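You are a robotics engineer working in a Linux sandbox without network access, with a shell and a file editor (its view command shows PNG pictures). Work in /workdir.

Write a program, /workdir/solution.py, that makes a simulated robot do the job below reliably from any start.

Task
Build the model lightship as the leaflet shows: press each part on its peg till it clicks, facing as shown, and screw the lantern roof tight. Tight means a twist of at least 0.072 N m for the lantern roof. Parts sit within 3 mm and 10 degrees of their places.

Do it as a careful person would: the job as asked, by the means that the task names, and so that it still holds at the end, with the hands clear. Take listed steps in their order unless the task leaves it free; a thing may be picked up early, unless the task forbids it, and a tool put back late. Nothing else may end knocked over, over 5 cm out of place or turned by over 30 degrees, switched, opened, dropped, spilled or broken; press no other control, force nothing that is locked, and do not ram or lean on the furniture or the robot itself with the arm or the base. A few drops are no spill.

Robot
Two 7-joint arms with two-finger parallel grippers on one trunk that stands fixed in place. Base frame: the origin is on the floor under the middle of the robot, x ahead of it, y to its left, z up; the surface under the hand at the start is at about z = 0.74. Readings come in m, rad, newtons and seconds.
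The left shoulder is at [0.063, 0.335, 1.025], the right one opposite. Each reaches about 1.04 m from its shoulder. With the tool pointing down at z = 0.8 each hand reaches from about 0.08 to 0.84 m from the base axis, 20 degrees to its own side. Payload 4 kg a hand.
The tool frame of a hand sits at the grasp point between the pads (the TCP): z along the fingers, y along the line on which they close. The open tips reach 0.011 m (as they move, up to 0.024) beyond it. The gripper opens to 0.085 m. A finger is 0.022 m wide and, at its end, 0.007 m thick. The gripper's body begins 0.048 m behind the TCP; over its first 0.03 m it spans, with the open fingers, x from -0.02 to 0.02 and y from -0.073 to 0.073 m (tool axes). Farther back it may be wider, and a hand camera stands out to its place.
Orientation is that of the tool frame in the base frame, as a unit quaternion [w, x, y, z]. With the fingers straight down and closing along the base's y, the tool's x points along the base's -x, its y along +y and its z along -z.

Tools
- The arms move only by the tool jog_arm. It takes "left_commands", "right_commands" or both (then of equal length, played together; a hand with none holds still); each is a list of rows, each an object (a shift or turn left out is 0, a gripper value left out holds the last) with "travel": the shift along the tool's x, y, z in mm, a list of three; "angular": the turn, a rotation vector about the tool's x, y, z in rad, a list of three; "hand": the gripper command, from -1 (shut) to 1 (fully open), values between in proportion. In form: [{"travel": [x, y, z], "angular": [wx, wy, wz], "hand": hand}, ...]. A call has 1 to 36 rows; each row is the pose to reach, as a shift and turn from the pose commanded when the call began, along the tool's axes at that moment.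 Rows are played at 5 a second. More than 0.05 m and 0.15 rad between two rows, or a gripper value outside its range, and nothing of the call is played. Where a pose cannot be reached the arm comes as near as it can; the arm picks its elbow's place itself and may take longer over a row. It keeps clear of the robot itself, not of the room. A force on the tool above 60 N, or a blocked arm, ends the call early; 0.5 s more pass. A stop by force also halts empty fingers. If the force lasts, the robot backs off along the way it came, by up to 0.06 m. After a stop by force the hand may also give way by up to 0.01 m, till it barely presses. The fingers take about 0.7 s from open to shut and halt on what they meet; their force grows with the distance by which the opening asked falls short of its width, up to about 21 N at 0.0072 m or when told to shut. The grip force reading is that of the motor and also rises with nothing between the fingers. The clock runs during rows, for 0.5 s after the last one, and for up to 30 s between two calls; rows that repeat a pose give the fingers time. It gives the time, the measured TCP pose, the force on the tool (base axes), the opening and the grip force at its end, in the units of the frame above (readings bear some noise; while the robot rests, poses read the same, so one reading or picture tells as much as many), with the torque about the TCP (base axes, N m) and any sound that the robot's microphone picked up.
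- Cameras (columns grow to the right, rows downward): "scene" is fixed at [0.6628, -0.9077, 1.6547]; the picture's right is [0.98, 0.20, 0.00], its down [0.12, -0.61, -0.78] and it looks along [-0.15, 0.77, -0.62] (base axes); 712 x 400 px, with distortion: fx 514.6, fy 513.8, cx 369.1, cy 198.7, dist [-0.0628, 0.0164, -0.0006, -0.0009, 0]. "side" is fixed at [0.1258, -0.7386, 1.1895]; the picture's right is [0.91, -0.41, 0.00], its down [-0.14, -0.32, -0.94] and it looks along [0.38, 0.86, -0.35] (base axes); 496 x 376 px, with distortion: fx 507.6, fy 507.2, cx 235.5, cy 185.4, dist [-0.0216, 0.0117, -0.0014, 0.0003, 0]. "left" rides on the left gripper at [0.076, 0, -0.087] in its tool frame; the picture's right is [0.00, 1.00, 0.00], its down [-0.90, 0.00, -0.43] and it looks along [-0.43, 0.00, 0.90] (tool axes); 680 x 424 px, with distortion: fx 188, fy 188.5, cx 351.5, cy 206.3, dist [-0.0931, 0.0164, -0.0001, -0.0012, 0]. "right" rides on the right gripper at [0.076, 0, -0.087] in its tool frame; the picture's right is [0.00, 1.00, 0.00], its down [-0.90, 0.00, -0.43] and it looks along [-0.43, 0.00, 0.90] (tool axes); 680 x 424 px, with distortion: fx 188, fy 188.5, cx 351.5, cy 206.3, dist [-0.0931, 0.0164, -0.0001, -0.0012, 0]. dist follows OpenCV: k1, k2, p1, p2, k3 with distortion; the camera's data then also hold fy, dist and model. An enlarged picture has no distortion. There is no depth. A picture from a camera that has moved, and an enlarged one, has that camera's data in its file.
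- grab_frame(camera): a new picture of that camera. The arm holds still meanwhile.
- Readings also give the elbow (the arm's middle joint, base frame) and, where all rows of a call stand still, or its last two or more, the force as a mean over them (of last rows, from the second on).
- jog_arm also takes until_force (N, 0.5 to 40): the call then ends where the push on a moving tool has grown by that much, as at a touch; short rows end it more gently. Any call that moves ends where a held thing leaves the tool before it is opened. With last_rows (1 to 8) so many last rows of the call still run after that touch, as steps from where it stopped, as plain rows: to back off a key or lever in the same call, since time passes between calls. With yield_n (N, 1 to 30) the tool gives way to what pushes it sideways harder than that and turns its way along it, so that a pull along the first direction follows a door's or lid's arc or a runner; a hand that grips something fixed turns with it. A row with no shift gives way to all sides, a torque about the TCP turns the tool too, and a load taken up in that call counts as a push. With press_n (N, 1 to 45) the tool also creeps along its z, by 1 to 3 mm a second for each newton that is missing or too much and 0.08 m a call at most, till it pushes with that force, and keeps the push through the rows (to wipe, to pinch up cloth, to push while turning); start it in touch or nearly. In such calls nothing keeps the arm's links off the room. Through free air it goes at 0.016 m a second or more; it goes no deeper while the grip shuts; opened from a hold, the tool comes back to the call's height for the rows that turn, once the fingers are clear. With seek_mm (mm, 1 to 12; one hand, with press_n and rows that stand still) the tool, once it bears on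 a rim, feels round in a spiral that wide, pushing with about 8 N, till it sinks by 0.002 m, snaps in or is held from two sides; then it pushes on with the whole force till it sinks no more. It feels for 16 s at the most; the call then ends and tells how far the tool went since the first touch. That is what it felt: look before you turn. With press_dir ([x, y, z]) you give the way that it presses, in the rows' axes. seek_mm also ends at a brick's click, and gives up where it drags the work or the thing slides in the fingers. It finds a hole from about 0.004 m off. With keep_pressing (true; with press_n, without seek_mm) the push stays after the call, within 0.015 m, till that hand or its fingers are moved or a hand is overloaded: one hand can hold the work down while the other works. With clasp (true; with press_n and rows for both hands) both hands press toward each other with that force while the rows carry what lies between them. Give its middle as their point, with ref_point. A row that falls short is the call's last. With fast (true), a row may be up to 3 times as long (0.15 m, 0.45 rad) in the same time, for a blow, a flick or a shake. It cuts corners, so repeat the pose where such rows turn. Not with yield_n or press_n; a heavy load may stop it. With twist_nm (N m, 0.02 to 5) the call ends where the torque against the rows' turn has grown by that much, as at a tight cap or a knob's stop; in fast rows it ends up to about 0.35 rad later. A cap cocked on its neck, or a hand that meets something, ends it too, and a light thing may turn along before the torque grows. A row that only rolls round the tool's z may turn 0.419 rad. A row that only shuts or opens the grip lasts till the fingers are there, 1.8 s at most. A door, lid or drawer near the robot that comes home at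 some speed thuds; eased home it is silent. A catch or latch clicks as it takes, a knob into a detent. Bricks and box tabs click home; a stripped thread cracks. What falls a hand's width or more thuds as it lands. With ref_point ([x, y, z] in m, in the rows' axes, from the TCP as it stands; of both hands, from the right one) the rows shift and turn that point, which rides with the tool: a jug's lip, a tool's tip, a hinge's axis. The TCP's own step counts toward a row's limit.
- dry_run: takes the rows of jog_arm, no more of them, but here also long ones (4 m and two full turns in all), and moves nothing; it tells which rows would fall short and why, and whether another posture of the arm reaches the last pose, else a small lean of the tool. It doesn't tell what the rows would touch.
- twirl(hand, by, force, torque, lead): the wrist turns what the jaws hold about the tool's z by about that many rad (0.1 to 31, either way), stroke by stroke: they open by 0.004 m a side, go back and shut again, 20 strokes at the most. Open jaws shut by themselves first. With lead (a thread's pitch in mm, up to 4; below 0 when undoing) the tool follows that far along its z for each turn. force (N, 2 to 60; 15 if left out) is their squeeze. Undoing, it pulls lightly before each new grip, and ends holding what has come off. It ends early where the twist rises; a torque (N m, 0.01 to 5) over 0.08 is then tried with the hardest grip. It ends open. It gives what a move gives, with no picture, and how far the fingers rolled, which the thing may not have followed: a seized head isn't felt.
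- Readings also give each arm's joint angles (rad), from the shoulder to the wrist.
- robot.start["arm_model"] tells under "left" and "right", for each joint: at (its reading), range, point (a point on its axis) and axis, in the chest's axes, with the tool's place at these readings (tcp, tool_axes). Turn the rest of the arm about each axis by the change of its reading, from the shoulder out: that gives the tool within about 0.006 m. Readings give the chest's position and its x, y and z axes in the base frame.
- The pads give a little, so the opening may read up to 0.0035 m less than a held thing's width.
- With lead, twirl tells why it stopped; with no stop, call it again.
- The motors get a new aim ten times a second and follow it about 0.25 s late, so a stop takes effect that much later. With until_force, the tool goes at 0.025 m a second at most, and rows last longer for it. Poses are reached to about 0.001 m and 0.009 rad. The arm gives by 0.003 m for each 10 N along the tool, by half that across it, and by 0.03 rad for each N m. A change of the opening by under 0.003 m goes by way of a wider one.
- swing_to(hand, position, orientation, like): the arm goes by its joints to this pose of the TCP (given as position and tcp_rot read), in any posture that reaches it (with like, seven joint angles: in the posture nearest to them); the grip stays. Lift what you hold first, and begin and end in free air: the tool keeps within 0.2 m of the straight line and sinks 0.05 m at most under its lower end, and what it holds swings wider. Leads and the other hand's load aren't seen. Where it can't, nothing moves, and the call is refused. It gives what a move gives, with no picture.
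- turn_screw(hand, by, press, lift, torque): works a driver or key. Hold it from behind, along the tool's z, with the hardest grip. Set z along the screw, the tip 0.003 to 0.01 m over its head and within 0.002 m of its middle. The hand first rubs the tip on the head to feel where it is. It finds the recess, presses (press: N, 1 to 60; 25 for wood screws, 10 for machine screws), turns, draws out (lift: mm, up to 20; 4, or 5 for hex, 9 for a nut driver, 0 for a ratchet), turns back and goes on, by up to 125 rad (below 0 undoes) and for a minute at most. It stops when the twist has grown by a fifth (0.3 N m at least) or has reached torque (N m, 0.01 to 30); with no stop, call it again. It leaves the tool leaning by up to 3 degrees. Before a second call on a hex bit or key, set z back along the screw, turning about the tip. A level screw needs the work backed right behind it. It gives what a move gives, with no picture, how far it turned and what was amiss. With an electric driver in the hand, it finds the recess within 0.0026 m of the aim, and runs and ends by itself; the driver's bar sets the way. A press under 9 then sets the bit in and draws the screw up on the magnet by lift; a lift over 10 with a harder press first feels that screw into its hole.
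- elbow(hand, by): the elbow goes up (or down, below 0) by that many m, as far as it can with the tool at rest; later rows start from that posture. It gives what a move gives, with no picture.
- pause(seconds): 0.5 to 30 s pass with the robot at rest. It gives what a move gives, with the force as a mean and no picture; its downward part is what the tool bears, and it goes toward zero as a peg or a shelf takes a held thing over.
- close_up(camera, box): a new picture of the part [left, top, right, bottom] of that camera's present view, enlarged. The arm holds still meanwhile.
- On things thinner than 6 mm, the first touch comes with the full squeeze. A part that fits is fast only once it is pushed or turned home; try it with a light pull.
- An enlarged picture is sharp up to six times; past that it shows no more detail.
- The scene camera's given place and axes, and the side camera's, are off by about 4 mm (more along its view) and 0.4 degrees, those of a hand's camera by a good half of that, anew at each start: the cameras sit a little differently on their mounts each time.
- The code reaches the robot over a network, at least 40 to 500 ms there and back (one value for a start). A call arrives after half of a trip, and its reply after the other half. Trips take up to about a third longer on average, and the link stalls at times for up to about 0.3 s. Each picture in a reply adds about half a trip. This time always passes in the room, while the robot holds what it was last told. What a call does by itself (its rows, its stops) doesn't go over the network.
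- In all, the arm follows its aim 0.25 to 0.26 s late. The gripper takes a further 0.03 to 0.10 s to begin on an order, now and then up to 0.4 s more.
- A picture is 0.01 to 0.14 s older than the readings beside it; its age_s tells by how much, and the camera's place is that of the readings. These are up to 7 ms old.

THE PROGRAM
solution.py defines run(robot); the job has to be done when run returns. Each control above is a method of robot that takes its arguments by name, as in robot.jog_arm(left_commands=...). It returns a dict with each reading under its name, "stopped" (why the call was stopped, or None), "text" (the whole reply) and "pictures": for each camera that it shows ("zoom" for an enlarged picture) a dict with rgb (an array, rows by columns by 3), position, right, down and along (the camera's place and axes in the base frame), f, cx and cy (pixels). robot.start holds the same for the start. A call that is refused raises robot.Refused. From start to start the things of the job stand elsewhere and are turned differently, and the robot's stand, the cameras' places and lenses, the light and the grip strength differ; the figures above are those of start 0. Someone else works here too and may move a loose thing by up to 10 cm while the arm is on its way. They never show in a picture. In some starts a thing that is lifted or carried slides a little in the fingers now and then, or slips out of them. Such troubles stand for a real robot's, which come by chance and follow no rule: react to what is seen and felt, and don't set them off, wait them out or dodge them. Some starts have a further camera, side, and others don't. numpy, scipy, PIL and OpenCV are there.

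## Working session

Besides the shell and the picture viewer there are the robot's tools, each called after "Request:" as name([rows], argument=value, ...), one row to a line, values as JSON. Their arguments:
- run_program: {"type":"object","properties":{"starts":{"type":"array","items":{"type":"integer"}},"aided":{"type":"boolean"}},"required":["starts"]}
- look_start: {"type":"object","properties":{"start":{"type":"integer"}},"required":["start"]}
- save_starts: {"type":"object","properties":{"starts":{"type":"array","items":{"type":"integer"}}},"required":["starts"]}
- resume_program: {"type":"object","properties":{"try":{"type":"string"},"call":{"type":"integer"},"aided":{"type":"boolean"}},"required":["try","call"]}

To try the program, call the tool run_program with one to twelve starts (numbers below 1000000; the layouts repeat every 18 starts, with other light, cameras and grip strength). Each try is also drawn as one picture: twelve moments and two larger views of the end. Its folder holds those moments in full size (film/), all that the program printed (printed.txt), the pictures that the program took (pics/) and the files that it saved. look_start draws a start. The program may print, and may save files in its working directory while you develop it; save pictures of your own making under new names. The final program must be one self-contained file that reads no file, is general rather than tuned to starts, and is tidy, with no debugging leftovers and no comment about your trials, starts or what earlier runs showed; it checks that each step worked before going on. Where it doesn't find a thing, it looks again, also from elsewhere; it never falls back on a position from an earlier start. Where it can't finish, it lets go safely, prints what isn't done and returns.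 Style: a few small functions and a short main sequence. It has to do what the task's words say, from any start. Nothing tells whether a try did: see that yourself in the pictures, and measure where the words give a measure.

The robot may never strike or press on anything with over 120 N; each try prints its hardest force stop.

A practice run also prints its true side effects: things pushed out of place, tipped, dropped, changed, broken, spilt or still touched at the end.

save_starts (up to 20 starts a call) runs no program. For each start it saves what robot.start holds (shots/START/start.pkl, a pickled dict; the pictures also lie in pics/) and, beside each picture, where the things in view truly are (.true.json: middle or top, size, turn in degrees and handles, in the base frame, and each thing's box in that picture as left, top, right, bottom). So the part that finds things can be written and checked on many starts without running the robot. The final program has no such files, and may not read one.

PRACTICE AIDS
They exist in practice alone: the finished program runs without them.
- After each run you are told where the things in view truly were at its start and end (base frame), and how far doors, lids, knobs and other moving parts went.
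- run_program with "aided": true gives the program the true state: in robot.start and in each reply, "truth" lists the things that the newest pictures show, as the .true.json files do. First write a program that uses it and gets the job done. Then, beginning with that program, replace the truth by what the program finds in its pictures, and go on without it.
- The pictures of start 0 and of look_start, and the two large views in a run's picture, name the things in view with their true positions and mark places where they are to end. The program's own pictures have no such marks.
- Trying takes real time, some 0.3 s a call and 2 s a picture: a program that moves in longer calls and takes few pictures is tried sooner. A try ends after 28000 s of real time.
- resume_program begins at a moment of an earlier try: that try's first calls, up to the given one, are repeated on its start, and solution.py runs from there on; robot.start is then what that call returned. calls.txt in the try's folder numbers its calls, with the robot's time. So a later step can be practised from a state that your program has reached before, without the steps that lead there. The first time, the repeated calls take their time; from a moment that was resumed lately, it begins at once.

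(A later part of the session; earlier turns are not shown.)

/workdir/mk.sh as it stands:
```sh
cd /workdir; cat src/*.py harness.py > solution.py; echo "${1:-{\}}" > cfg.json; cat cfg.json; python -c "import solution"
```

```bash
cd /workdir && cat src/e_scene.py src/f_plan.py
```

```text
# ---------------------------------------------------------------- what stands where

MIDDLE, REACH, CELL = np.array([0.6, 0.1, 0]), (0.42, 0.56), 6 * MM


@dataclass(eq=False)
class Thing:
    shape: Shape
    pose: np.ndarray
    kind: Kind = None

    def box(self, margin):
        """The corners of a box round it."""
        return apply(self.pose, list(product(*zip(self.shape.low - margin, self.shape.high + margin))))

    def resembles(self, other):
        return other.kind is self.kind and np.linalg.norm((other.pose - self.pose)[:3, 3]) < 0.01

    def points(self):
        return apply(self.pose, np.vstack([self.shape.skin[:, :3], self.shape.edges[::3, :3]]))

    def stands_on(self, spots, margin):
        """Which of the spots on the table it takes up."""
        return beneath(apply(self.pose, self.shape.corners), spots, margin)


def beneath(corners, spots, margin=0.0):
    """Which of the spots lie within the outline of those corners, as seen from above."""
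    outline = ConvexHull(corners[:, :2]).equations
    return (spots[..., :2] @ outline[:, :2].T + outline[:, 2]).max(-1) < margin


def stances(kind, height):
    """The part standing at that height over the base frame's origin, turned every way that looks different."""
    return [upright((0, 0, height), yaw) for yaw in np.arange(0, max(kind.period - 0.01, 0.1), np.pi / 12)]


def locate(views, shape, guesses, reach):
    """The pose of a large thing on the table, from the best of several rough guesses."""
    poses = [fit(views, shape, sweep(views, shape, guess, reach, 0.05), standing()) for guess in guesses]
    return max(poses, key=partial(likeness, views, shape))


class Scene:
    """The ship as built so far, the loose parts, and all else that is in the way."""

    def __init__(self):
        self.ship, self.leaflet = Thing(HULL, None), Thing(LEAFLET, None)
        self.steps, self.slack = list(STEPS), None
        self.parts, self.racks, self.false_finds = [], [], []
        self.blocked, self.clutter, self.wall = None, None, None
        self.known, self.mishaps = False, 0

    def take_stock(self, views):
        """Find everything afresh in pictures of the whole table."""
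        self.find_ship(views, upright(MIDDLE + [0, 0, TABLE], -np.pi / 2), 0.2, np.pi / 2)
        behind = [upright(self.ship.pose[:3, 3] + [0.13, 0, 0], yaw) for yaw in np.linspace(-0.4, 0.4, 9)]
        self.leaflet.pose = locate(views, LEAFLET, behind, (0.12, 0.14))
        if self.blocked is None:
            self.map_table(views)
        self.find_parts(views)
        self.known = True

    def find_ship(self, views, guess, reach, turn):
        rough = sweep(views, self.ship.shape, guess, (reach, reach), turn)
        T = locate(views, self.ship.shape, [rough, rough @ upright((0, 0, 0), np.pi)], (0.02, 0.02))
        trace("located", views=views, T=T, scene=self)  #D
        if likeness(views, self.ship.shape, T) < 0.15:
            raise Mishap("the ship is not in sight")
        self.ship.pose = T

    def map_table(self, views):
        """Find where the table is bare, and put up points for the walls, cards and boxes that bound it."""
        shifts = lattice(*REACH, step=CELL)
        cells = (MIDDLE + shifts).reshape(len(np.unique(shifts[:, 1])), -1, 3)
        bare = np.max([view.probe(colour, np.array([MIDDLE + [0, 0, TABLE]]), shifts, CELL / 2)[0]
                       for view in views for colour in ("wood", "mat", "slate")], 0).reshape(cells.shape[:2]) > 0.6
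        blocked = cv2.morphologyEx(np.uint8(~bare), cv2.MORPH_CLOSE, np.ones((3, 3)))
        self.blocked = cv2.morphologyEx(blocked, cv2.MORPH_OPEN, np.ones((9, 9))) > 0
        self.blocked |= self.leaflet.stands_on(cells, 0)
        near, self.wall = cells[0, self.blocked.mean(0) < 0.6, 0].min(), cells[self.blocked.mean(1) < 0.6, 0, 1].max()
        self.blocked |= cells[..., 0] < near
        things = self.blocked & ((cells[..., 0] > near + 0.03) | (cells[..., 1] > self.wall))
        things &= ~self.leaflet.stands_on(cells, 0.025)
        _, labels, sizes, _ = cv2.connectedComponentsWithStats(np.uint8(things))
        tall = things & (sizes[labels, cv2.CC_STAT_WIDTH] * CELL > 0.16)
        rim = things & ~cv2.erode(np.uint8(things), np.ones((3, 3))).astype(bool)
        layers = [cells[rim & (tall | (z < 0.09))] + [0, 0, TABLE + z] for z in np.arange(0, 0.45, 0.01)]
        self.clutter = np.vstack(layers + [cells[things & ~tall] + [0, 0, TABLE + 0.085]])

    def ways(self, kind):
        """The ways in which a part of this kind may stand: after a mishap the next part may have fallen over."""
        return [kind, *fallen(kind)] if self.mishaps and kind is self.steps[0][0] else [kind]

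    def finds(self, views, kind):
        """Where parts of this kind may be, each with its score; one that has fallen may also be aboard or on its seat."""
        astray = len(self.ways(kind)) > 1
        floors = [0] + [RACK.high[2]] * (kind is MAST) + [height * MM for height in DECKS if astray]
        for way, floor in product(self.ways(kind), floors):
            possible = partial(self.aboard, floor) if floor > RACK.high[2] else self.vacant
            for score, T in search(views, way.shape, stances(way, TABLE + floor), MIDDLE, REACH, possible, most=4):
                yield score * (0.8 if way.lean or floor > RACK.high[2] else 1), Thing(way.shape, T, way)
        if astray:
            score = likeness(facing_views(views, self.seat()[:3, 3]), kind.shape, self.seat(), self.covers())
            yield 0.6 * score, Thing(kind.shape, self.seat(), kind)

    def find_parts(self, views):
        """Search for all the parts still to be mounted; a find that a closer look did not bear out ranks low."""
        self.parts = []
        for kind in PLAINEST_FIRST:
            count = sum(kind is wanted for wanted, _ in self.steps)
            finds = [(score * 0.4 ** sum(map(part.resembles, self.false_finds)), part)
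                     for score, part in (self.finds(views, kind) if count else ()) if score > 0.1]
            trace("finds", finds=finds)  #D
            for _, part in sorted(finds, key=itemgetter(0), reverse=True):
                if len(self.loose(kind)) < count and not any(twin.stands_on(part.pose[:3, 3], 0) for twin in self.loose(kind)):
                    self.parts.append(part)
        masts = [part.pose[:3, 3] for part in self.loose(MAST)]
        if len(masts) == 2 and not self.racks:
            (x, y, _), (dx, dy, _) = np.mean(masts, 0), masts[1] - masts[0]
            self.racks = [Thing(RACK, upright((x, y, TABLE), np.arctan2(dy, dx)))]

    def loose(self, kind):
        return [part for part in self.parts if part.kind.name == kind.name]

    def aboard(self, floor, spots):
        """At which of the spots the ship, its pegs aside, reaches just that high."""
        tops = np.zeros(len(spots))
        for colour, points in self.ship.shape.solids if self.ship.stands_on(spots, 0).any() else ():
            if colour != "grey":
                tops = np.maximum(tops, points[:, 2].max() * MM * beneath(apply(self.ship.pose, points * MM), spots))
        return np.abs(tops - floor) < MM

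    def vacant(self, spots, margin=4 * MM, but=None):
        """Which of the spots are on the table and not taken up by anything known."""
        column, row = (np.round((spots - MIDDLE)[:, :2] / CELL) + np.array(self.blocked.shape[::-1]) // 2).astype(int).T
        vacant = ~self.blocked[row.clip(0, len(self.blocked) - 1), column.clip(0, self.blocked.shape[1] - 1)]
        for thing in self.things(but):
            if vacant.any() and np.linalg.norm((spots - thing.pose[:3, 3])[:, :2], axis=1).min() < 2 * thing.shape.radius + margin:
                vacant &= ~thing.stands_on(spots, margin)
        return vacant

    def free_spot(self, near, but):
        """A roomy spot on the table near that one."""
        spots = near + lattice(0.15, 0.2, step=0.01)
        taken = cKDTree(self.obstacles(but)[:, :2]).query(spots[:, :2])[0]
        merit = np.minimum(taken, 0.08) - 0.15 * np.linalg.norm(spots - near, axis=1)
        merit -= sum(~self.vacant(spots + [dx, 0, 0], but=but) for dx in (-0.06, 0))
        return spots[merit.argmax()]

    def things(self, but=None):
        return [thing for thing in [self.ship, self.leaflet, *self.parts] if thing is not but]

    def obstacles(self, but=None):
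        points = np.vstack([self.clutter] + [thing.points() for thing in self.things(but) + self.racks])
        return points[np.unique((points / (3 * MM)).round() @ [1e6, 1e3, 1], return_index=True)[1]]

    def covers(self, but=None):
        return [(thing.shape, thing.pose) for thing in self.things(but)]

    def skyline(self, but=None):
        """The height that clears everything that somebody might have moved."""
        return max(thing.pose[2, 3] + thing.shape.high[2] for thing in [self.ship, *self.parts] if thing is not but)

    def seat(self):
        """Where the next part belongs."""
        return self.ship.pose @ pose(np.multiply(self.steps[0][1], MM))

    def around_seat(self, peg):
        """The next part's peg, or else the rest of the ship, in the frame of the seat."""
        return Shape(*[(colour, points) for colour, points in shifted(self.ship.shape.solids, -np.array(self.steps[0][1]))
                       if peg == (colour == "grey" and np.linalg.norm(points[:, :2].mean(0)) < 3 < points[:, 2].max())])

    def peg(self):
        return self.around_seat(peg=True)

    def build(self, part):
        self.parts.remove(part)
        self.ship.shape = Shape(*self.ship.shape.solids, *shifted(part.shape.solids, self.steps.pop(0)[1]))
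        self.mishaps = 0


# ---------------------------------------------------------------- choosing grips and ways

GENTLY = {"step": 5 * MM, "until_force": 5}
TILTS = np.radians(range(-40, 57, 8))
WHIM = np.random.default_rng(0)


@dataclass(eq=False)
class Grasp:
    """A way to hold a part: the tool's pose in the part's frame."""
    hand: Hand
    tool: np.ndarray
    widths: tuple
    opening: float
    cost: float


@dataclass(eq=False)
class Move:
    """A part's way from one pose to another in one grasp."""
    cost: float = np.inf
    part: Thing = None
    grasp: Grasp = None
    start: np.ndarray = None
    goal: np.ndarray = None
    final: bool = True


def grasps(kind, hands, skews=(0,), spares=(14, 7)):
    """The kind's grips, with the fingers tilted about their closing line or skewed about the upright (in degrees)."""
    for hand, (rank, (closing, width, middle)), skew, side, height, tilt, spare in product(
            hands, enumerate(kind.grips), skews, (90, -90) if kind.period else (90,), kind.heights, TILTS, spares):
        turn = pointing(np.radians(closing + skew + side), tilt)
        tip = turn @ [8 * np.sin(tilt), 0, 5] + [middle, 0, 0]
        tip[2] = height + 11 * abs(np.sin(tilt))
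        span = np.ptp(kind.shape.corners @ turn[:, 1]) if skew else width * MM
        cost = 6 * rank + 0.3 * abs(skew) + 12 * abs(tilt) + 0.1 * (height - kind.heights[0]) + 0.2 * (spares[0] - spare)
        tool = pose(tip * MM - turn[:, 2] * tip_of(width * MM), turn)
        if span + spare * MM < FULL_OPENING and WRIST.gap(apply(inverse(tool), kind.shape.edges[::5, :3])) > 3 * MM:
            yield Grasp(hand, tool, (0.65 * width * MM, span + 4 * MM), span + spare * MM, cost)


def room(tool, opening, points):
    """How far the hand, in this pose, keeps from the points; none if it meets the table."""
    local, jaws = apply(inverse(tool), points), fingers(round(opening / MM))
    local = local[(np.abs(local[:, :2]) < 0.13).all(1) & (local[:, 2] < 0.05)]
    if min(apply(tool, jaws.corners)[:, 2].min(), apply(tool, WRIST.corners)[:, 2].min() - 5 * MM) < TABLE - MM:
        return 0
    return min(jaws.gap(local), WRIST.gap(local))


def screened(tool, spot, points):
    """Whether any of the points stands between the camera and the spot."""
    sight = (tool @ CAMERA)[:3, 3] - spot
    shares = ((points - spot) @ sight / (sight @ sight)).clip(0.2, 1)
    return (np.linalg.norm(points - spot - shares[:, None] * sight, axis=1) < 9 * MM).any()


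def best_stance(grasp, poses, points):
    """Of the part's poses, the one at which this grasp is easiest, and its cost."""
    strains = [max(grasp.hand.strain(raised(T @ grasp.tool, z)) for z in (0, 0.06)) for T in poses]
    foot = poses[0][2, 3] if lean_of(poses[0]) < 1 else TABLE
    points = points[(points[:, 2] > foot + MM) & (np.abs(points[:, :2] - poses[0][:2, 3]) < 0.35).all(1)]
    best = np.inf, poses[np.argmin(strains)]
    for i in np.argsort(strains):
        tool = poses[i] @ grasp.tool
        cost = 3 * strains[i] ** 8 + 0.3 * abs(wrap(yaw_of(tool) - grasp.hand.bearing(tool)[0]))
        if strains[i] < 1 and cost < best[0]:
            gap = min(room(raised(tool, z), grasp.opening, points) for z in (0, 15 * MM, 40 * MM))
            cost += max(0, 9 - gap / MM) ** 2 * 0.2 if gap > MM else np.inf
            cost += 1.5 * screened(raised(tool, 0.05), poses[i][:3, 3], points)
            best = min(best, (cost, poses[i]), key=itemgetter(0))
    return best


def plan_move(choices, part, start, goals, points):
    """The cheapest way to take a part from the start to one of the goals in one of those grasps."""
    best = Move()
    for grasp in sorted(choices, key=attrgetter("cost")):
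        if grasp.cost >= best.cost:
            break
        pick = best_stance(grasp, alike(part.kind, start), points)
        if grasp.cost + pick[0] < best.cost:
            place = best_stance(grasp, goals, points)
            best = min(best, Move(grasp.cost + pick[0] + place[0], part, grasp, pick[1], place[1]), key=attrgetter("cost"))
    return best


def stood_up(kind, spot):
    """Poses on that spot from which a fallen part comes to stand on its foot."""
    turn = pose(turn=(0, -min(kind.lean, 1.75), 0))
    turn = raised(turn, -apply(turn, kind.shape.corners)[:, 2].min())
    return [upright(spot, yaw) @ turn for yaw in np.arange(0, 6.28, np.pi / 12)]


def plan(hands, scene, part):
    """The part's next move: onto the ship, up if it has fallen, or first to a handier spot on the table."""
    kind, points, spot = part.kind, scene.obstacles(part), scene.free_spot(np.array([0.38, 0, TABLE]), part)
    ends = stood_up(kind, spot) if kind.lean else alike(kind, scene.seat())
    whim = 3 * max(scene.mishaps - 1, 0)
    choices = [replace(grasp, cost=grasp.cost + whim * WHIM.random()) for grasp in grasps(kind, hands)]
    direct = replace(plan_move(choices, part, part.pose, ends, points), final=not kind.lean)
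    if direct.cost < 9 + 12 * kind.lean + whim:
        return direct
    stops = [upright(spot, yaw) for yaw in np.arange(0, kind.period or 0.1, np.pi / 6)]
    onward = [plan_move(choices, part, stop, ends, points).cost for stop in stops]
    goals = [T for stop, cost in zip(stops, onward) if cost < min(onward) + 1 for T in alike(kind, stop)]
    choices = grasps(kind, hands, skews=(0, 20, -20, 35, -35) if kind.period else (0,))
    relay = plan_move(choices, part, part.pose, goals, points) if goals else Move()
    return min(direct, replace(relay, cost=relay.cost + min(onward) + 4, final=False), key=attrgetter("cost"))


def clearance(hand, tool, points):
    """How far the hand and its load keep from the points in that pose, up to 1 cm; below zero out of reach."""
    gaps = [0.01, room(tool, hand.opening, points), 0.2 * (1.05 - hand.strain(tool))]
    if hand.part:
        gaps.append(hand.part.shape.gap(apply(inverse(tool @ hand.held), points)))
    return min(gaps)


def route(hand, scene, target):
    """The stops on a way to the target: over everything if the arm reaches so high, else round the tallest things."""
    body = hand.fingers()[0].corners
    body = np.vstack([body, apply(hand.held, hand.part.shape.corners)]) if hand.part else body
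    points, floor = scene.obstacles(hand.part), scene.skyline(hand.part) + 12 * MM
    inside = pose([0.42, (hand.tool[1, 3] + target[1, 3]) / 2, 0], pointing(hand.bearing(target)[0]))
    best = -np.inf, None
    for height, stops in product(floor + np.r_[0:0.17:0.02, -0.02:TABLE + 0.02 - floor:-0.02], ([], [inside])):
        way = [raised(T, max(0, height - apply(T, body)[:, 2].min())) for T in [hand.tool, *stops, target]]
        poses = [T for a, b in zip(way, way[1:]) for T in hand.between(a, b, 20 * MM)]
        gap = min(clearance(hand, T, points[points[:, 2] > height - 12 * MM]) for T in poses)
        best = max(best, (gap - MM * bool(best[1]), way), key=itemgetter(0))
        if gap > 8 * MM:
            return way
    print("no clear way %.1f" % (best[0] / MM))  #D
    return best[1]


def travel(hand, scene, target, opening=None):
    """Go up, across and down to the target, with an eye on the elbow while aloft."""
    way = route(hand, scene, target)
    poses = [T for a, b in zip(way, way[1:]) for T in hand.between(a, b)]
    stopped = way[0][2, 3] > hand.tool[2, 3] + MM and hand.move(way[0])
    for leg in np.array_split(poses, len(poses) // 10 + 1):
        if not stopped:
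            hand.mind_elbow(leg[-1], scene.wall)
            stopped = hand.play([*leg, leg[-1]], opening)
    if not stopped:
        hand.mind_elbow(target, scene.wall)
    if stopped or hand.move(target, **GENTLY):
        hand.move(raised(hand.tool, 0.03))
        raise Mishap(f"the {hand.side} arm was stopped on its way")


def park(hands, scene):
    for hand in hands:
        if scene.wall and np.linalg.norm(difference(hand.tool, hand.home)) > 0.05:
            travel(hand, scene, hand.home)
            hand.unfold()
```

```bash
cd /workdir && cat src/g_look.py src/h_work.py src/z_main.py harness.py
```

```text
# ---------------------------------------------------------------- looking

LANES = {"left": (0.37, 0.15), "right": (-0.29, -0.07)}
STATIONS = [(0.28, 0), (0.43, 0), (0.57, 0.05), (0.69, 0.2)]


def survey(hand, inward):
    """Pictures of the hand's half of the table from above; the first round also calibrates its camera."""
    pictures, pads = [], []
    for (way, y), k in product(zip((1, -1), LANES[hand.side]), range(len(STATIONS))):
        x, tilt = STATIONS[::way][k]
        if hand.move(pose([x, y - hand.sign * inward, 1.06], pointing(0, tilt))):
            hand.move(hand.home)
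        pictures.append(hand.shoot([216, 40, 488, 210]))
        if hand.mount is None and way == 1 and k > 1:
            pads.append(hand.shoot([251, 215, 451, 340]))
    if pads:
        hand.calibrate(pictures, pads)
    hand.move(hand.home)
    hand.unfold()
    return [View(picture, hand.mount, hand.cast) for picture in pictures]


def look_around(hands, scene):
    """Find the ship and the loose parts, from other places after each mishap."""
    park(hands, scene)
    scene.take_stock([view for hand in hands for view in survey(hand, 0.025 * (scene.mishaps % 3))])
    trace("scene", scene=scene)  #D


def over(part, grasp):
    """The pose from which to look at a part before taking it and after letting it go."""
    tool = part.pose @ grasp.tool
    return raised(tool, max(50 * MM, part.pose[2, 3] + part.shape.high[2] - tool[2, 3] + 35 * MM))


def sight_part(hand, scene, part):
    """Take a close look at a loose part and correct its pose; returns whether it was much as expected."""
    (x, y, z), covers = part.pose[:3, 3], [hand.fingers(), *scene.covers(part)]
    view, found = hand.look(part.box(15 * MM)), [(0, None, None)]
    for way in {part.kind, *scene.ways(scene.steps[0][0])}:
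        odds = (0.7 if way.lean else 1) * (1.1 if way is part.kind else 1)
        found += [(odds * score, way, T) for score, T in search(
            [view], way.shape, stances(way, z), np.array([x, y, 0]), (0, 0),
            lambda spots: scene.vacant(spots, but=part) | (z > TABLE + 0.01), covers, 2)]
    score, way, T = max(found, key=itemgetter(0))
    trace("pre", hand=hand, view=view, part=part, found=found)  #D
    if score < 0.2:
        scene.false_finds.append(part)
        raise Mishap(f"the {part.kind.name} is not where it was")
    T = min(alike(way, T), key=lambda other: np.linalg.norm(difference(other, part.pose)))
    expected = way is part.kind and np.linalg.norm(difference(T, part.pose) / np.repeat([5 * MM, 0.2], 3)) < 1
    part.kind, part.shape, part.pose = way, way.shape, T
    return expected


def sight_load(hand, view):
    """Correct the pose of the held part; returns whether it sits in the fingers as it did."""
    part, covers, axes = hand.part, [hand.fingers()], upright((0, 0, 0), yaw_of(hand.tool))[:3, :3]
    T = sweep([view], part.shape, part.pose, (4 * MM, MM), 0.1 * bool(part.kind.period), covers, axes)
    T = fit([view], part.shape, T, leeway((1, 1, 0.02), (0.002, 0.002, 0.05 if part.kind.period else 1e-4), axes), covers, MM)
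    trace("load", hand=hand, view=view, part=part, T=T, covers=covers)  #D
    shift = np.linalg.norm((T - part.pose)[:3, 3])
    hand.hold(part, T)
    return shift < 1.3 * MM and likeness([view], part.shape, T, covers) > 0.18


def has_swung(hand, view):
    """Whether the held part has swung between the fingers, which shows on tall parts only; if so, correct its pose."""
    part, covers, axes = hand.part, [hand.fingers()], upright((0, 0, 0), yaw_of(hand.tool))[:3, :3]
    if part.shape.high[2] < 40 * MM:
        return False
    guesses = [sweep([view], part.shape, hand.tool @ pose(turn=(0, swing, 0)) @ hand.held, (10 * MM, MM), 0, covers, axes)
               for swing in np.linspace(-0.48, 0.48, 13)]
    T = max(guesses, key=lambda guess: likeness([view], part.shape, guess, covers))
    T = fit([view], part.shape, T, leeway((1, 1, 0.02), (0.002, 0.05, 1e-4), axes), covers, MM)
    trace("swing", hand=hand, view=view, part=part, T=T, covers=covers)  #D
    swung = np.linalg.norm(difference(T, part.pose)[3:]) > 0.055
    if swung:
        hand.hold(part, T)
    return swung


def sight_ship(hand, scene, view, covers):
    """Correct the pose of the ship, going by the next peg above all; returns how well the view bears it out."""
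    ship, firmness = scene.ship, leeway((2, 2, 0.02), (1e-4, 1e-4, 0.003))
    before = scene.seat()  #D
    ship.pose = fit([view], ship.shape, sweep([view], ship.shape, ship.pose, (6 * MM, 6 * MM), 0, covers), firmness, covers, MM)
    seat = scene.seat()
    peg = fit([view], scene.peg(), seat, leeway((0.3, 0.3, 0.02), (1e-4,) * 3), [*covers, (scene.around_seat(peg=False), seat)], 0.8 * MM)
    trace("ship", hand=hand, view=view, scene=scene, before=before, peg=peg, covers=covers)  #D
    ship.pose = peg @ inverse(seat) @ ship.pose
    return likeness([view], ship.shape, ship.pose, covers)


def sight_seated(hand, scene, part):
    """Correct the pose of the ship after a part was put on; returns how well that part shows on its seat."""
    view, covers = hand.look(Thing(part.shape, scene.seat()).box(15 * MM)), [hand.fingers()]
    whole = Shape(*scene.ship.shape.solids, *shifted(part.shape.solids, scene.steps[0][1]))
    rough = sweep([view], whole, scene.ship.pose, (5 * MM, 5 * MM), 0, covers)
    scene.ship.pose = fit([view], whole, rough, leeway((2, 2, 0.02), (1e-4, 1e-4, 0.003)), covers, MM)
    trace("after", hand=hand, view=view, scene=scene, part=part, covers=covers)  #D
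    return likeness([view], part.shape, scene.seat(), [*covers, (scene.ship.shape, scene.ship.pose)])


# ---------------------------------------------------------------- handling parts

# Where to try a part on its peg, in mm toward the camera and across: the camera judges the first less well.
TRIALS = [(0, 0), (0, 0), (0.7, 0), (-0.7, 0), (0, 0.6), (0, -0.6), (1.4, 0), (-1.4, 0), (0, 1.2), (0, -1.2)]


def pick_up(hand, part, grasp):
    tool = part.pose @ grasp.tool
    hand.grasp = grasp
    if hand.move(raised(tool, 0.03), tool, **GENTLY):
        raise Mishap(f"the fingers met something beside the {part.kind.name}")
    hand.settle(tool, within=MM)
    hand.grip(0)
    trace("grip", hand=hand, tool=tool)  #D
    if not grasp.widths[0] < hand.opening < grasp.widths[1]:
        raise Mishap(f"the fingers missed the {part.kind.name}")
    view = hand.look(part.box(5 * MM))
    hand.hold(part, part.pose)
    sight_load(hand, view)
    hand.move(raised(hand.tool, 0.02), step=10 * MM)


def let_go(hand):
    """Open the fingers and draw them off upward."""
    grasp, hand.part, hand.grasp = hand.grasp, None, None
    hand.grip(grasp.opening)
    hand.move(raised(hand.tool, 0.05), step=15 * MM)


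def set_down(hand, scene, goals):
    """Put the held part down on the table, in the handiest of those poses."""
    part, kind = hand.part, scene.steps[0][0]
    for _ in range(2):
        goal = best_stance(hand.grasp, goals, scene.obstacles(part))[1]
        travel(hand, scene, raised(goal, 0.05) @ inverse(hand.held))
        if not has_swung(hand, hand.look(part.box(25 * MM))):
            break
    hand.move(raised(goal, -8 * MM) @ inverse(hand.held), step=2 * MM, until_force=3)
    trace("down", hand=hand, goal=goal)  #D
    let_go(hand)
    part.pose = upright([*apply(part.pose, part.shape.centre)[:2], TABLE], yaw_of(goal))
    if lean_of(goal) > 1:
        part.kind, part.shape = kind, kind.shape


def free_hands(hands, scene):
    """Put down whatever the hands still hold, and draw them off."""
    for hand in hands:
        if hand.part and hand.opening > 2 * MM:
            spot = scene.free_spot(np.array([0.38, 0.12 * hand.sign, TABLE]), hand.part)
            set_down(hand, scene, [upright(spot, yaw) for yaw in np.arange(0, 6.28, np.pi / 12)])
        elif hand.grasp:
            scene.parts = [part for part in scene.parts if part is not hand.part]
            let_go(hand)


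def viewpoint(hand, scene, goal):
    """A pose over the seat from which both the held part and its peg can be seen."""
    peg, points = scene.peg(), scene.obstacles(hand.part)
    top = apply(goal, peg.corners[peg.corners[:, 2] > peg.high[2] - 0.1 * MM])
    back = -upright((0, 0, 0), yaw_of(goal @ inverse(hand.held)))[:3, 0]
    poses = [raised(pose(back * behind * MM) @ goal, peg.high[2] + rise * MM)
             for rise, behind in ((20, 0), (32, 0), (32, 15), (45, 30))]
    for T in poses:
        tool = T @ inverse(hand.held)
        if not hand.part.shape.hides(apply(inverse(T), top), (inverse(T) @ tool @ CAMERA)[:3, 3], 3 * MM).any():
            if T is poses[0] or clearance(hand, tool, points) > 8 * MM:
                return tool
    return poses[0] @ inverse(hand.held)


def aim(hand, scene):
    """Bring the held part over its peg and look at the two; returns the part's goal, or None if it needs a new grip."""
    part = hand.part
    for _ in range(3):
        cost, stance = best_stance(hand.grasp, alike(part.kind, scene.seat()), scene.obstacles(part))
        if cost == np.inf:
            return None
        spin = inverse(scene.seat()) @ stance
        travel(hand, scene, viewpoint(hand, scene, stance))
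        view = hand.look(np.vstack([part.box(4 * MM), Thing(scene.peg(), scene.seat()).box(12 * MM)]))
        if has_swung(hand, view) or not sight_load(hand, view):
            print(f"the {part.kind.name} has slid in the fingers")
            return None
        if sight_ship(hand, scene, view, [hand.fingers(), (part.shape, part.pose)]) > 0.3:
            return scene.seat() @ spin
        hand.move(raised(hand.tool, max(scene.skyline(part) + 0.03 - part.pose[2, 3], 0)))
        scene.find_ship([hand.look(scene.ship.box(0.05))], scene.ship.pose, 0.12, 0.8)
    raise Mishap("the ship is not where it was")


def feel_down(hand, goal, top, enough):
    """Lower the held part from one height over its goal to another, trying round about if it catches; returns where it went."""
    ahead = upright((0, 0, 0), yaw_of(hand.tool))[:3, :2]
    for trial in TRIALS:
        spot = pose(ahead @ trial * MM) @ goal
        above = raised(spot, top) @ inverse(hand.held)
        hand.move(pose([*above[:2, 3], max(above[2, 3], hand.tool[2, 3])], above[:3, :3]), above, **GENTLY)
        hand.settle(above, hand.held[:3, 3])
        trace("above", hand=hand, goal=goal, trial=trial)  #D
        hand.move(raised(above, enough - 2.5 * MM - top), step=0.8 * MM, until_force=6)
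        trace("push", hand=hand, goal=goal, force=6)  #D
        if hand.part.pose[2, 3] < goal[2, 3] + enough or "snap" in hand.heard:
            return spot
        hand.move(raised(hand.tool, 2 * MM))
    raise Mishap(f"the {hand.part.kind.name} does not go down its peg")


def press_home(hand):
    """Push the held part on till it clicks, with a fresh grip for each new push."""
    for force in (10, 14, 18, 22):
        hand.move(raised(hand.tool, -12 * MM), step=MM, until_force=force)
        trace("push", hand=hand, goal=None, force=force)  #D
        if hand.heard.endswith("snap"):
            return
        hand.grip(hand.opening + 5 * MM)
        hand.grip(0)
    if "snap" not in hand.heard:
        raise Mishap(f"the {hand.part.kind.name} does not click")


def screw_tight(hand):
    """Set the roof on its thread, take it from as straight above as the arm can, and turn it till it is tight."""
    hand.move(raised(hand.tool, -6 * MM), step=MM, until_force=6)
    rim, hand.part = apply(hand.part.pose, [0, 0, 4.5 * MM]), None
    hand.grip(hand.grasp.opening)
    tools = (pose(rim, pointing(hand.bearing(hand.tool)[0], tilt)) @ pose([0, 0, -0.014]) for tilt in np.arange(0, 0.1, 0.01))
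    hand.move(min(tools, key=lambda tool: max(hand.strain(tool), 0.98)), step=5 * MM)
    trace("plumb", hand=hand)  #D
    for _ in range(4):
        hand.note(hand.robot.twirl(hand=hand.side, by=8 * np.pi, force=15, torque=0.11, lead=0.7))
        trace("twirl", hand=hand)  #D
        if "torque" in (hand.reply["stopped"] or ""):
            return
    print("not done: the lantern roof does not get tight")


def mount(hand, scene):
    """Fit the held part to the ship; returns whether it sits there."""
    part, goal, length = hand.part, aim(hand, scene), scene.peg().high[2]
    if goal is None:
        return False
    hand.heard = ""
    goal = feel_down(hand, goal, length + 1.5 * MM, length - 2.4 * MM)
    if part.kind is ROOF:
        screw_tight(hand)
    elif part.kind in SLIDING:
        feel_down(hand, goal, 8 * MM, 1.3 * MM)
    elif part.kind is DECKHOUSE or part.kind not in CROWNS:
        press_home(hand)
    let_go(hand)
    if sight_seated(hand, scene, part) < 0.12 and "snap" not in hand.heard:
        raise Mishap(f"the {part.kind.name} is not on its seat")
    scene.slack = left_slack(scene.steps[0], hand.heard)
    scene.build(part)
    return True


def left_slack(step, heard):
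    """What still needs pressing after those sounds: a pop is the deckhouse springing loose under one of its parts."""
    if heard.endswith("pop"):
        return STEPS[1]
    return step if step[0] in CROWNS and "snap" not in heard else None


def press_slack(hands, scene):
    """Press with the finger tips on a part that sits on its peg; returns whether all has clicked."""
    kind, spot = scene.slack
    (opening, middle, height), place = CROWNS[kind], scene.ship.pose @ pose(np.multiply(spot, MM))
    crown = replace(kind, grips=[(closing, opening, middle) for closing in (90, 0)], heights=[height + 9])
    move = plan_move(grasps(crown, hands, spares=[0]), Thing(kind.shape, place, kind), place, alike(kind, place), scene.obstacles())
    if not move.part:
        raise Mishap(f"the {kind.name} is out of reach")
    hand, tool = move.grasp.hand, move.goal @ move.grasp.tool
    park([other for other in hands if other is not hand], scene)
    travel(hand, scene, raised(tool, 0.03), move.grasp.opening)
    hand.heard = ""
    hand.move(tool, **GENTLY)
    for force in (8, 14, 20):
        if not hand.heard:
            hand.move(raised(tool, -20 * MM), step=1.2 * MM, until_force=force)
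            trace("tap", hand=hand, tool=tool, force=force)  #D
    hand.move(raised(hand.tool, 0.04), step=15 * MM)
    if not hand.heard:
        raise Mishap(f"the {kind.name} does not click")
    scene.slack = left_slack(scene.slack, hand.heard)
    return not scene.slack


def fetch_next(hands, scene):
    """Make one move with the next part; returns whether that has mounted it."""
    kind = scene.steps[0][0]
    move = min([Move()] + [plan(hands, scene, part) for part in scene.loose(kind)], key=attrgetter("cost"))
    trace("plan", move=move, scene=scene)  #D
    if not move.part:
        raise Mishap(f"no {kind.name} is in sight and in reach")
    part, hand = move.part, move.grasp.hand
    park([other for other in hands if other is not hand], scene)
    part.pose = move.start
    travel(hand, scene, over(part, move.grasp), move.grasp.opening)
    if not sight_part(hand, scene, part):
        return False
    pick_up(hand, part, move.grasp)
    if move.final:
        return mount(hand, scene)
    set_down(hand, scene, [move.goal])
    return False


# ---------------------------------------------------------------- the job

def persist(robot, hands, scene, task, goes):
    """Give a task several goes, with a fresh look after each mishap; returns whether it got done."""
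    for _ in range(goes):
        try:
            free_hands(hands, scene)
            if not scene.known:
                look_around(hands, scene)
            checkpoint(hands, scene)  #D
            if task(hands, scene):
                return True
        except (Mishap, robot.Refused) as mishap:
            print(mishap)
            scene.known, scene.mishaps = False, scene.mishaps + 1
            trace("mishap", hands=hands, scene=scene)  #D
    return False


def build(robot, hands, scene):
    """Work through the leaflet's steps, and say what is left undone."""
    while scene.steps and persist(robot, hands, scene, fetch_next, 14):
        if scene.slack and not persist(robot, hands, scene, press_slack, 4):
            print(f"not done: the {scene.slack[0].name} has not clicked")
    if scene.steps:
        print("not mounted:", ", ".join(kind.name for kind, _ in scene.steps))


def stand_clear(robot, hands, scene):
    """Put down what the hands hold and take them away from the work."""
    for _ in range(3):
        with suppress(Mishap, robot.Refused):
            free_hands(hands, scene)
            return park(hands, scene)


def run(robot):
    hands, scene = [Hand(robot, "left"), Hand(robot, "right")], Scene()
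    for hand in reversed(hands):
        hand.unfold()
    build(robot, hands, scene)
    stand_clear(robot, hands, scene)


# ---- development harness
import pickle, time, traceback, os, json, sys
TRACE=[]; CALLS=[]; CTX={'n0':0}
KINDS={k.name:k for k,_ in STEPS}
def mm(x): return '['+' '.join('%.1f'%v for v in np.ravel(x)*1e3)+']'
def deg(a): return '%.1f'%np.degrees(a)
class Proxy:
    def __init__(s,r): s.r=r; s.start=r.start; s.Refused=r.Refused
    def __getattr__(s,name):
        def call(**kw):
            t0=time.time()
            try: rep=getattr(s.r,name)(**kw); CTX[name]=CTX.get(name,0)+time.time()-t0
            except s.Refused as e: CALLS.append((name,kw,{'refused':str(e)})); print('REFUSED',name,e); raise
            CALLS.append((name,kw,rep)); CTX['t']=rep.get('t',CTX.get('t'))
            if rep.get('truth'): CTX['truth']=rep['truth']
            odd={k:v for k,v in rep.items() if not k.startswith(('left_','right_','left joints','right joints','chest','stopped in row','head pan','hardest','stops so')) and k not in('t','text','stopped','truth','pictures') and v!='snap'}
            st=rep.get('stopped')
            if st and 'as was asked' in st: st=None
            if (odd or st) and name not in('twirl','close_up'): print('   !',ncall(),name,st or '',odd or '')
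            return rep
        return call
def ncall(): return CTX['n0']+len(CALLS)
def keyof(k): b=KINDS[k.name]; return k.name if k is b else (k.name,fallen(b).index(k))
def kindof(n): return KINDS[n] if isinstance(n,str) else fallen(KINDS[n[0]])[n[1]]
def pack(scene):
    return dict(ship=scene.ship.pose,leaflet=scene.leaflet.pose,done=len(STEPS)-len(scene.steps),parts=[(keyof(p.kind),p.pose) for p in scene.parts],racks=[r.pose for r in scene.racks],blocked=scene.blocked,clutter=scene.clutter,slack=scene.slack and STEPS.index(scene.slack),mishaps=scene.mishaps)
def built(n): return Shape(*HULL.solids,*[s for k,p in STEPS[:n] for s in shifted(k.shape.solids,p)])
def unpack(d):
    s=Scene(); s.ship=Thing(built(d['done']),d['ship']); s.leaflet=Thing(LEAFLET,d['leaflet']); s.steps=list(STEPS[d['done']:]); s.known=True; s.mishaps=d.get('mishaps',0)
    s.parts=[Thing(kindof(n).shape,T,kindof(n)) for n,T in d['parts']]; s.racks=[Thing(RACK,T) for T in d['racks']]; s.blocked,s.clutter=b,_=d['blocked'],d['clutter']
    s.wall=((np.arange(len(b))-len(b)//2)*CELL+MIDDLE[1])[b.mean(1)<.6].max(); s.slack=d.get('slack') and STEPS[d['slack']]
    return s
def checkpoint(hands,scene):
    n=len(STEPS)-len(scene.steps)
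    TRACE.append(dict(tag='state',call=ncall(),scene=pack(scene),hands=[(h.mount,h.bias,h.cast) for h in hands]))
    if n>=CTX.get('stop',99) and not scene.slack: raise KeyboardInterrupt
def true_of(kind,T):
    c=[t for t in CTX.get('truth',[]) if t['name'].endswith(kind.name)]
    if not c: return ''
    m=apply(T,kind.shape.middle); t=min(c,key=lambda t:np.linalg.norm(t['centre'][:2]-m[:2]))
    return ' vs true '+mm(m-t['centre'])+(' '+deg(wrap(yaw_of(T)-np.radians(t['yaw']),kind.period)) if kind.period else '')+(f" TILT {t['tilt']}" if t['tilt']>1 else '')
def trace(tag,**k):
    h=k.get('hand'); v=k.get('view'); e=dict(tag=tag,call=ncall()); o=None
    if h is not None:
        e.update(side=h.side,tool=h.tool,opening=h.opening,mount=h.mount,cast=h.cast,held=h.held,t=h.reply['t']); ax=upright((0,0,0),yaw_of(h.tool))[:3,:3]
        F=h.reply[h.side+'_wrist_force']
    if v is not None: e['view']=max(i for i,c in enumerate(CALLS) if c[0]=='close_up')
    if 'part' in k: p=k['part']; e.update(kind=keyof(p.kind),pose=p.pose)
    if 'scene' in k: sc=k['scene']; e.update(ship=sc.ship.pose,done=len(STEPS)-len(sc.steps))
    if tag=='scene':
        e['scene']=pack(sc); want=[kk.name for kk,_ in sc.steps]
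        for p in sc.parts: want.remove(p.kind.name)
        o=f"ship {mm(sc.ship.pose[:2,3])} {deg(yaw_of(sc.ship.pose))} wall {sc.wall:.3f} missing {want} fallen {[(keyof(p.kind),mm(p.pose[:3,3])) for p in sc.parts if p.kind.lean or p.pose[2,3]>.75]} t {CTX['t']} real {time.time()-CTX['t0']:.0f}"
    elif tag=='plan':
        m=k['move']; g=m.grasp; n=len(STEPS)-len(sc.steps)
        print(f'== {n} {sc.steps[0][0].name} call {ncall()} t {CTX.get("t")} real {time.time()-CTX["t0"]:.0f}',*([] if g is None else [g.hand.side,'final' if m.final else 'RELAY',f'cost {m.cost:.1f} tilt {deg(np.pi-lean_of(g.tool))} w {mm([g.widths[1]-.004,g.opening])} head',deg(yaw_of(m.start@g.tool)),deg(yaw_of(m.goal@g.tool)),'at',mm(m.start[:2,3])]))
        if g: e.update(grasp=g.tool,start=m.start,goal=m.goal,final=m.final)
    elif tag=='pre':
        f=sorted(k['found'][1:],key=lambda x:-x[0]); e['found']=[(s,T) for s,w,T in f]; e['ways']=[keyof(w) for s,w,T in f]
        o=' '.join('%.2f%s'%(s,'(%.0f)'%np.degrees(w.lean) if w.lean else '') for s,w,_ in f[:4])+(f" d {mm((f[0][2]-p.pose)[:2,3])} {deg(wrap(yaw_of(f[0][2])-yaw_of(p.pose),p.kind.period or 1e-6))}{true_of(f[0][1],f[0][2])}" if f else '')
    elif tag=='grip': o=f"{mm(h.opening)} off {mm(difference(h.tool,k['tool'])[:3]@ax)} F {F}"
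    elif tag=='load':
        T=e['T']=k['T']; o=f"d {mm((T-p.pose)[:3,3]@ax)} {mm(difference(T,p.pose)[3:]@ax)} like {likeness([v],p.shape,T,k['covers']):.2f} open {mm(h.opening)}{true_of(p.kind,T)}"
    elif tag=='ship':
        e['peg']=k['peg']; cov=k['covers']
        o=f"d {mm((sc.seat()-k['before'])[:2,3])} like {likeness([v],sc.ship.shape,sc.ship.pose,cov):.2f} peg {mm((k['peg']-sc.seat())[:3,3]@ax)} sup {support(v,sc.peg(),k['peg'],cov+[(sc.around_seat(False),sc.seat())]):.2f}"
    elif tag=='located': o='%.2f'%likeness(k['views'],sc.ship.shape,k['T'])
    elif tag=='finds':
        f=sorted(k['finds'],key=lambda x:-x[0]); e['finds']=[(s,keyof(p.kind),p.pose) for s,p in f]
        if f and (f[0][0]<.2 or any(p.kind.lean for _,p in f)): o=' '.join(f'{s:.2f} {keyof(p.kind)} {mm(p.pose[:3,3])}' for s,p in f[:4])
    elif tag=='tuck': o=f"elbow y {k['top'][1]+k['aside'][1]:.3f} -> {h.reply[h.side+'_elbow'][1]:.3f} call {ncall()}"
    elif tag=='swing':
        T=e['T']=k['T']; o=f"d {mm((T-p.pose)[:3,3]@ax)} {deg((difference(T,p.pose)[3:]@ax)[1])} like {likeness([v],p.shape,T,k['covers']):.2f}"
    elif tag=='tap': o=f"{k['force']} {h.side} tilt {deg(np.pi-lean_of(h.tool))} {mm((h.tool-k['tool'])[:3,3]@ax)} F {F} {h.heard}"
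    elif tag in('above','push','down'):
        if k['goal'] is None: k['goal']=CTX['goal']
        CTX['goal']=k['goal']; e.update(goal=k['goal'],pose=h.part.pose,F=F); o=f"{k.get('trial',k.get('force'))} {mm((h.part.pose-k['goal'])[:3,3]@ax)} F {F} {'' if h.reply['stopped'] or tag=='above' else 'free'} {h.heard}"
    elif tag=='plumb': o=f'tilt {deg(np.pi-lean_of(h.tool))} strain {h.strain(h.tool):.2f} {h.reply[h.side+"_joint angles"]}'
    elif tag=='twirl': o=f"z {mm(h.tool[2,3]-TABLE)} M {h.reply[h.side+'_moment']} {({a:b for a,b in h.reply.items() if a in('fingers rolled','strokes','heard','stopped')})}"
    elif tag=='after':
        cov=k['covers']+[(sc.ship.shape,sc.ship.pose)]; T=fit([v],p.shape,sweep([v],p.shape,sc.seat(),(1e-4,1e-4,8*MM),0,cov),leeway((.1,.1,2),(1e-4,1e-4,.1)),cov,MM)
        o=f"like {likeness([v],p.shape,sc.seat(),cov):.2f} dz {mm((T-sc.seat())[2,3])} {likeness([v],p.shape,T,cov):.2f}{true_of(p.kind,sc.seat())}"
    TRACE.append(e)
    if o is not None: print('  ',tag,o)
    if tag=='mishap' and sc.mishaps>CTX.get('halt',99): raise KeyboardInterrupt
_run=run
def run(robot):
    CTX['t0']=time.time(); robot=Proxy(robot)
    try:
        if os.path.exists('/workdir/cfg.json'): CTX.update(json.load(open('/workdir/cfg.json')))
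        if robot.start.get('t',1)>0:
            d=pickle.load(open(f"/workdir/runs/{CTX['try']}/trace.pkl",'rb')); st=[e for e in d['trace'] if e['tag']=='state' and e['call']<=CTX['call']][-1]; CTX['d']=d
            CTX['n0']=CTX['call']; now=robot.pause(seconds=0.5); robot.start={**d['start'],**{k:v for k,v in now.items() if k!='pictures'}}
            hands=[Hand(robot,'left'),Hand(robot,'right')]
            for h,(m,b,c) in zip(hands,st['hands']): h.mount,h.bias,h.cast=m,b,c
            scene=unpack(st['scene'])
            if 'exp' in CTX: exec(open(CTX['exp']).read(),globals()); experiment(robot,hands,scene)
            else: build(robot,hands,scene); stand_clear(robot,hands,scene)
        else: _run(robot)
    except KeyboardInterrupt: print('halted')
    except Exception: print(traceback.format_exc())
    pickle.dump(dict(trace=TRACE,calls=CALLS,start=dict(robot.start)),open('trace.pkl','wb')); print('calls',ncall(),'t',CTX.get('t'),'real',round(time.time()-CTX['t0']),'cpu',round(time.process_time()),{k:round(CTX.get(k,0)) for k in('jog_arm','close_up','pause','twirl','swing_to','elbow')},'max elbow y',max(r['left_elbow'][1] for _,_,r in CALLS if 'left_elbow' in r))
```

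```bash
cd /workdir && bash mk.sh "$(cat cfg.json)"
```

```text
{"try":"022_start41","call":288,"exp":"/workdir/tmp/exp.py","order":["buoy","ventilator","beacon lens","railed gallery","funnel","fog horn","lifeboat","light tower","mast"]}
```

Request:
resume_program(try="022_start41", call=288, aided=true)

```text
start 41: the program ran to its end; ended at 1030 s after 169 calls; force stops 0; side effects: ls buoy on the floor; ls funnel is still touched; picture: runs/023_start41/film.png
truly, at the start (base frame, m): lightship hull middle [0.605, 0.036, 0.771], turned -88.0 degrees; railed gallery middle [0.487, -0.175, 0.746], turned 86.0 degrees; beacon lens middle [0.411, -0.078, 0.749], turned -163.0 degrees; lantern sleeve middle [0.592, -0.306, 0.753], turned 50.0 degrees; deckhouse middle [0.455, 0.171, 0.755], turned 159.0 degrees; windlass middle [0.469, 0.233, 0.75], turned -66.0 degrees; lifeboat middle [0.588, 0.399, 0.747], turned 56.0 degrees; lifeboat middle [0.63, 0.325, 0.747], turned 84.0 degrees; ventilator middle [0.34, 0.259, 0.757], turned -138.0 degrees; ventilator middle [0.486, 0.003, 0.757], turned -53.0 degrees; wheelhouse middle [0.42, 0.072, 0.751], turned 117.0 degrees; ship funnel middle [0.761, 0.291, 0.761], turned 54.0 degrees; fog horn middle [0.363, 0.197, 0.757], turned -136.0 degrees; light tower middle [0.336, 0.094, 0.793], turned 108.0 degrees; lantern roof middle [0.352, -0.214, 0.752], turned 9.0 degrees; mast middle [0.543, -0.24, 0.8], turned -90.0 degrees
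truly, at the end (base frame, m): lightship hull middle [0.605, 0.036, 0.771], turned -88.0 degrees; railed gallery middle [0.446, -0.201, 0.746], turned 172.0 degrees; beacon lens middle [0.388, -0.003, 0.747], turned -1.0 degrees; lantern sleeve middle [0.93, -0.425, 0.753], turned -32.0 degrees; deckhouse middle [0.396, 0.201, 0.755], turned 160.0 degrees; windlass middle [0.342, 0.118, 0.748], turned 40.0 degrees; lifeboat middle [0.588, 0.399, 0.747], turned 56.0 degrees; lifeboat middle [0.575, 0.289, 0.747], turned 76.0 degrees; ventilator middle [0.34, 0.259, 0.757], turned -138.0 degrees; ventilator middle [0.462, -0.054, 0.757], turned -69.0 degrees; wheelhouse middle [0.42, 0.072, 0.751], turned 117.0 degrees; ship funnel middle [0.473, 0.02, 0.876], turned -150.0 degrees; fog horn middle [0.319, 0.244, 0.747], turned -127.0 degrees; light tower middle [0.376, 0.033, 0.752], turned -103.0 degrees; lantern roof middle [0.385, -0.315, 0.752], turned 152.0 degrees; mast middle [0.542, -0.24, 0.8], turned -90.0 degrees
] head 15.0 32.3 at [446.5 -199.6]
   tuck elbow y 0.431 -> 0.379 call 412
   pre 0.57 0.44(180) d [-0.6 -0.4] -0.0 vs true [-0.1 1.0 -0.4]
STANDS
######### funnel
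== -1 funnel call 420 t 903.1 real 1023 left RELAY cost 16.6 tilt 0.0 w [18.9 32.9] head 90.8 -60.0 at [745.1 286.9]
   pre 0.34(90) 0.12(90) 0.11(180) 0.09 d [0.0 -0.4] 0.1 vs true [0.1 1.3 -0.5] 89.9 TILT 90
   grip [18.9] off [0.0 -0.9 0.4] F [0.1, 0.0, -0.5]
   load d [-0.6 -1.0 0.0] [-0.0 0.0 10.8] like 0.38 open [18.9] vs true [0.1 0.7 -0.5] 88.5 TILT 90
   down None [0.2 1.2 -0.8] F [-0.3, 0.9, -0.1]  thud
== -1 funnel call 445 t 993.7 real 1117 left RELAY cost 11.2 tilt 32.0 w [18.9 32.9] head -60.0 30.0 at [471.2 20.4]
   pre 0.41(90) 0.10(180) 0.09(180) 0.08 d [0.6 -0.5] -0.1 vs true [0.7 0.1 0.5] 89.9 TILT 90
   grip [18.6] off [-0.4 0.4 -0.2] F [-0.4, 0.0, 0.4]
   load d [-1.1 0.1 0.0] [-0.0 0.3 0.8] like 0.54 open [18.6] vs true [-0.8 1.1 -0.5] 89.9 TILT 90
REFUSED jog_arm row 1 steps farther than a row can; nothing moved
Traceback (most recent call last):
  File "solution.py", line 1574, in run
    if 'exp' in CTX: exec(open(CTX['exp']).read(),globals()); experiment(robot,hands,scene)
                                                              ~~~~~~~~~~^^^^^^^^^^^^^^^^^^^
  File "<string>", line 24, in experiment
  File "<string>", line 16, in stand
  File "solution.py", line 1430, in fetch_next
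    set_down(hand, scene, [move.goal])
    ~~~~~~~~^^^^^^^^^^^^^^^^^^^^^^^^^^
  File "solution.py", line 1259, in set_down
    travel(hand, scene, raised(goal, 0.05) @ inverse(hand.held))
    ~~~~~~^^^^^^^^^^^^^^^^^^^^^^^^^^^^^^^^^^^^^^^^^^^^^^^^^^^^^^
  File "solution.py", line 1105, in travel
    stopped = hand.play([*leg, leg[-1]], opening)
  File "solution.py", line 721, in play
    if self.note(self.robot.jog_arm(**{self.side + "_commands": rows}, **options)):
                 ~~~~~~~~~~~~~~~~~~^^^^^^^^^^^^^^^^^^^^^^^^^^^^^^^^^^^^^^^^^^^^^^
  File "solution.py", line 1489, in call
    try: rep=getattr(s.r,name)(**kw); CTX[name]=CTX.get(name,0)+time.time()-t0
             ~~~~~~~~~~~~~~~~~^^^^^^
Refused: row 1 steps farther than a row can; nothing moved

calls 457 t 1029.5 real 1159 cpu 746 {'jog_arm': 323, 'close_up': 52, 'pause': 23, 'twirl': 0, 'swing_to': 22, 'elbow': 2} max elbow y 0.4316
```

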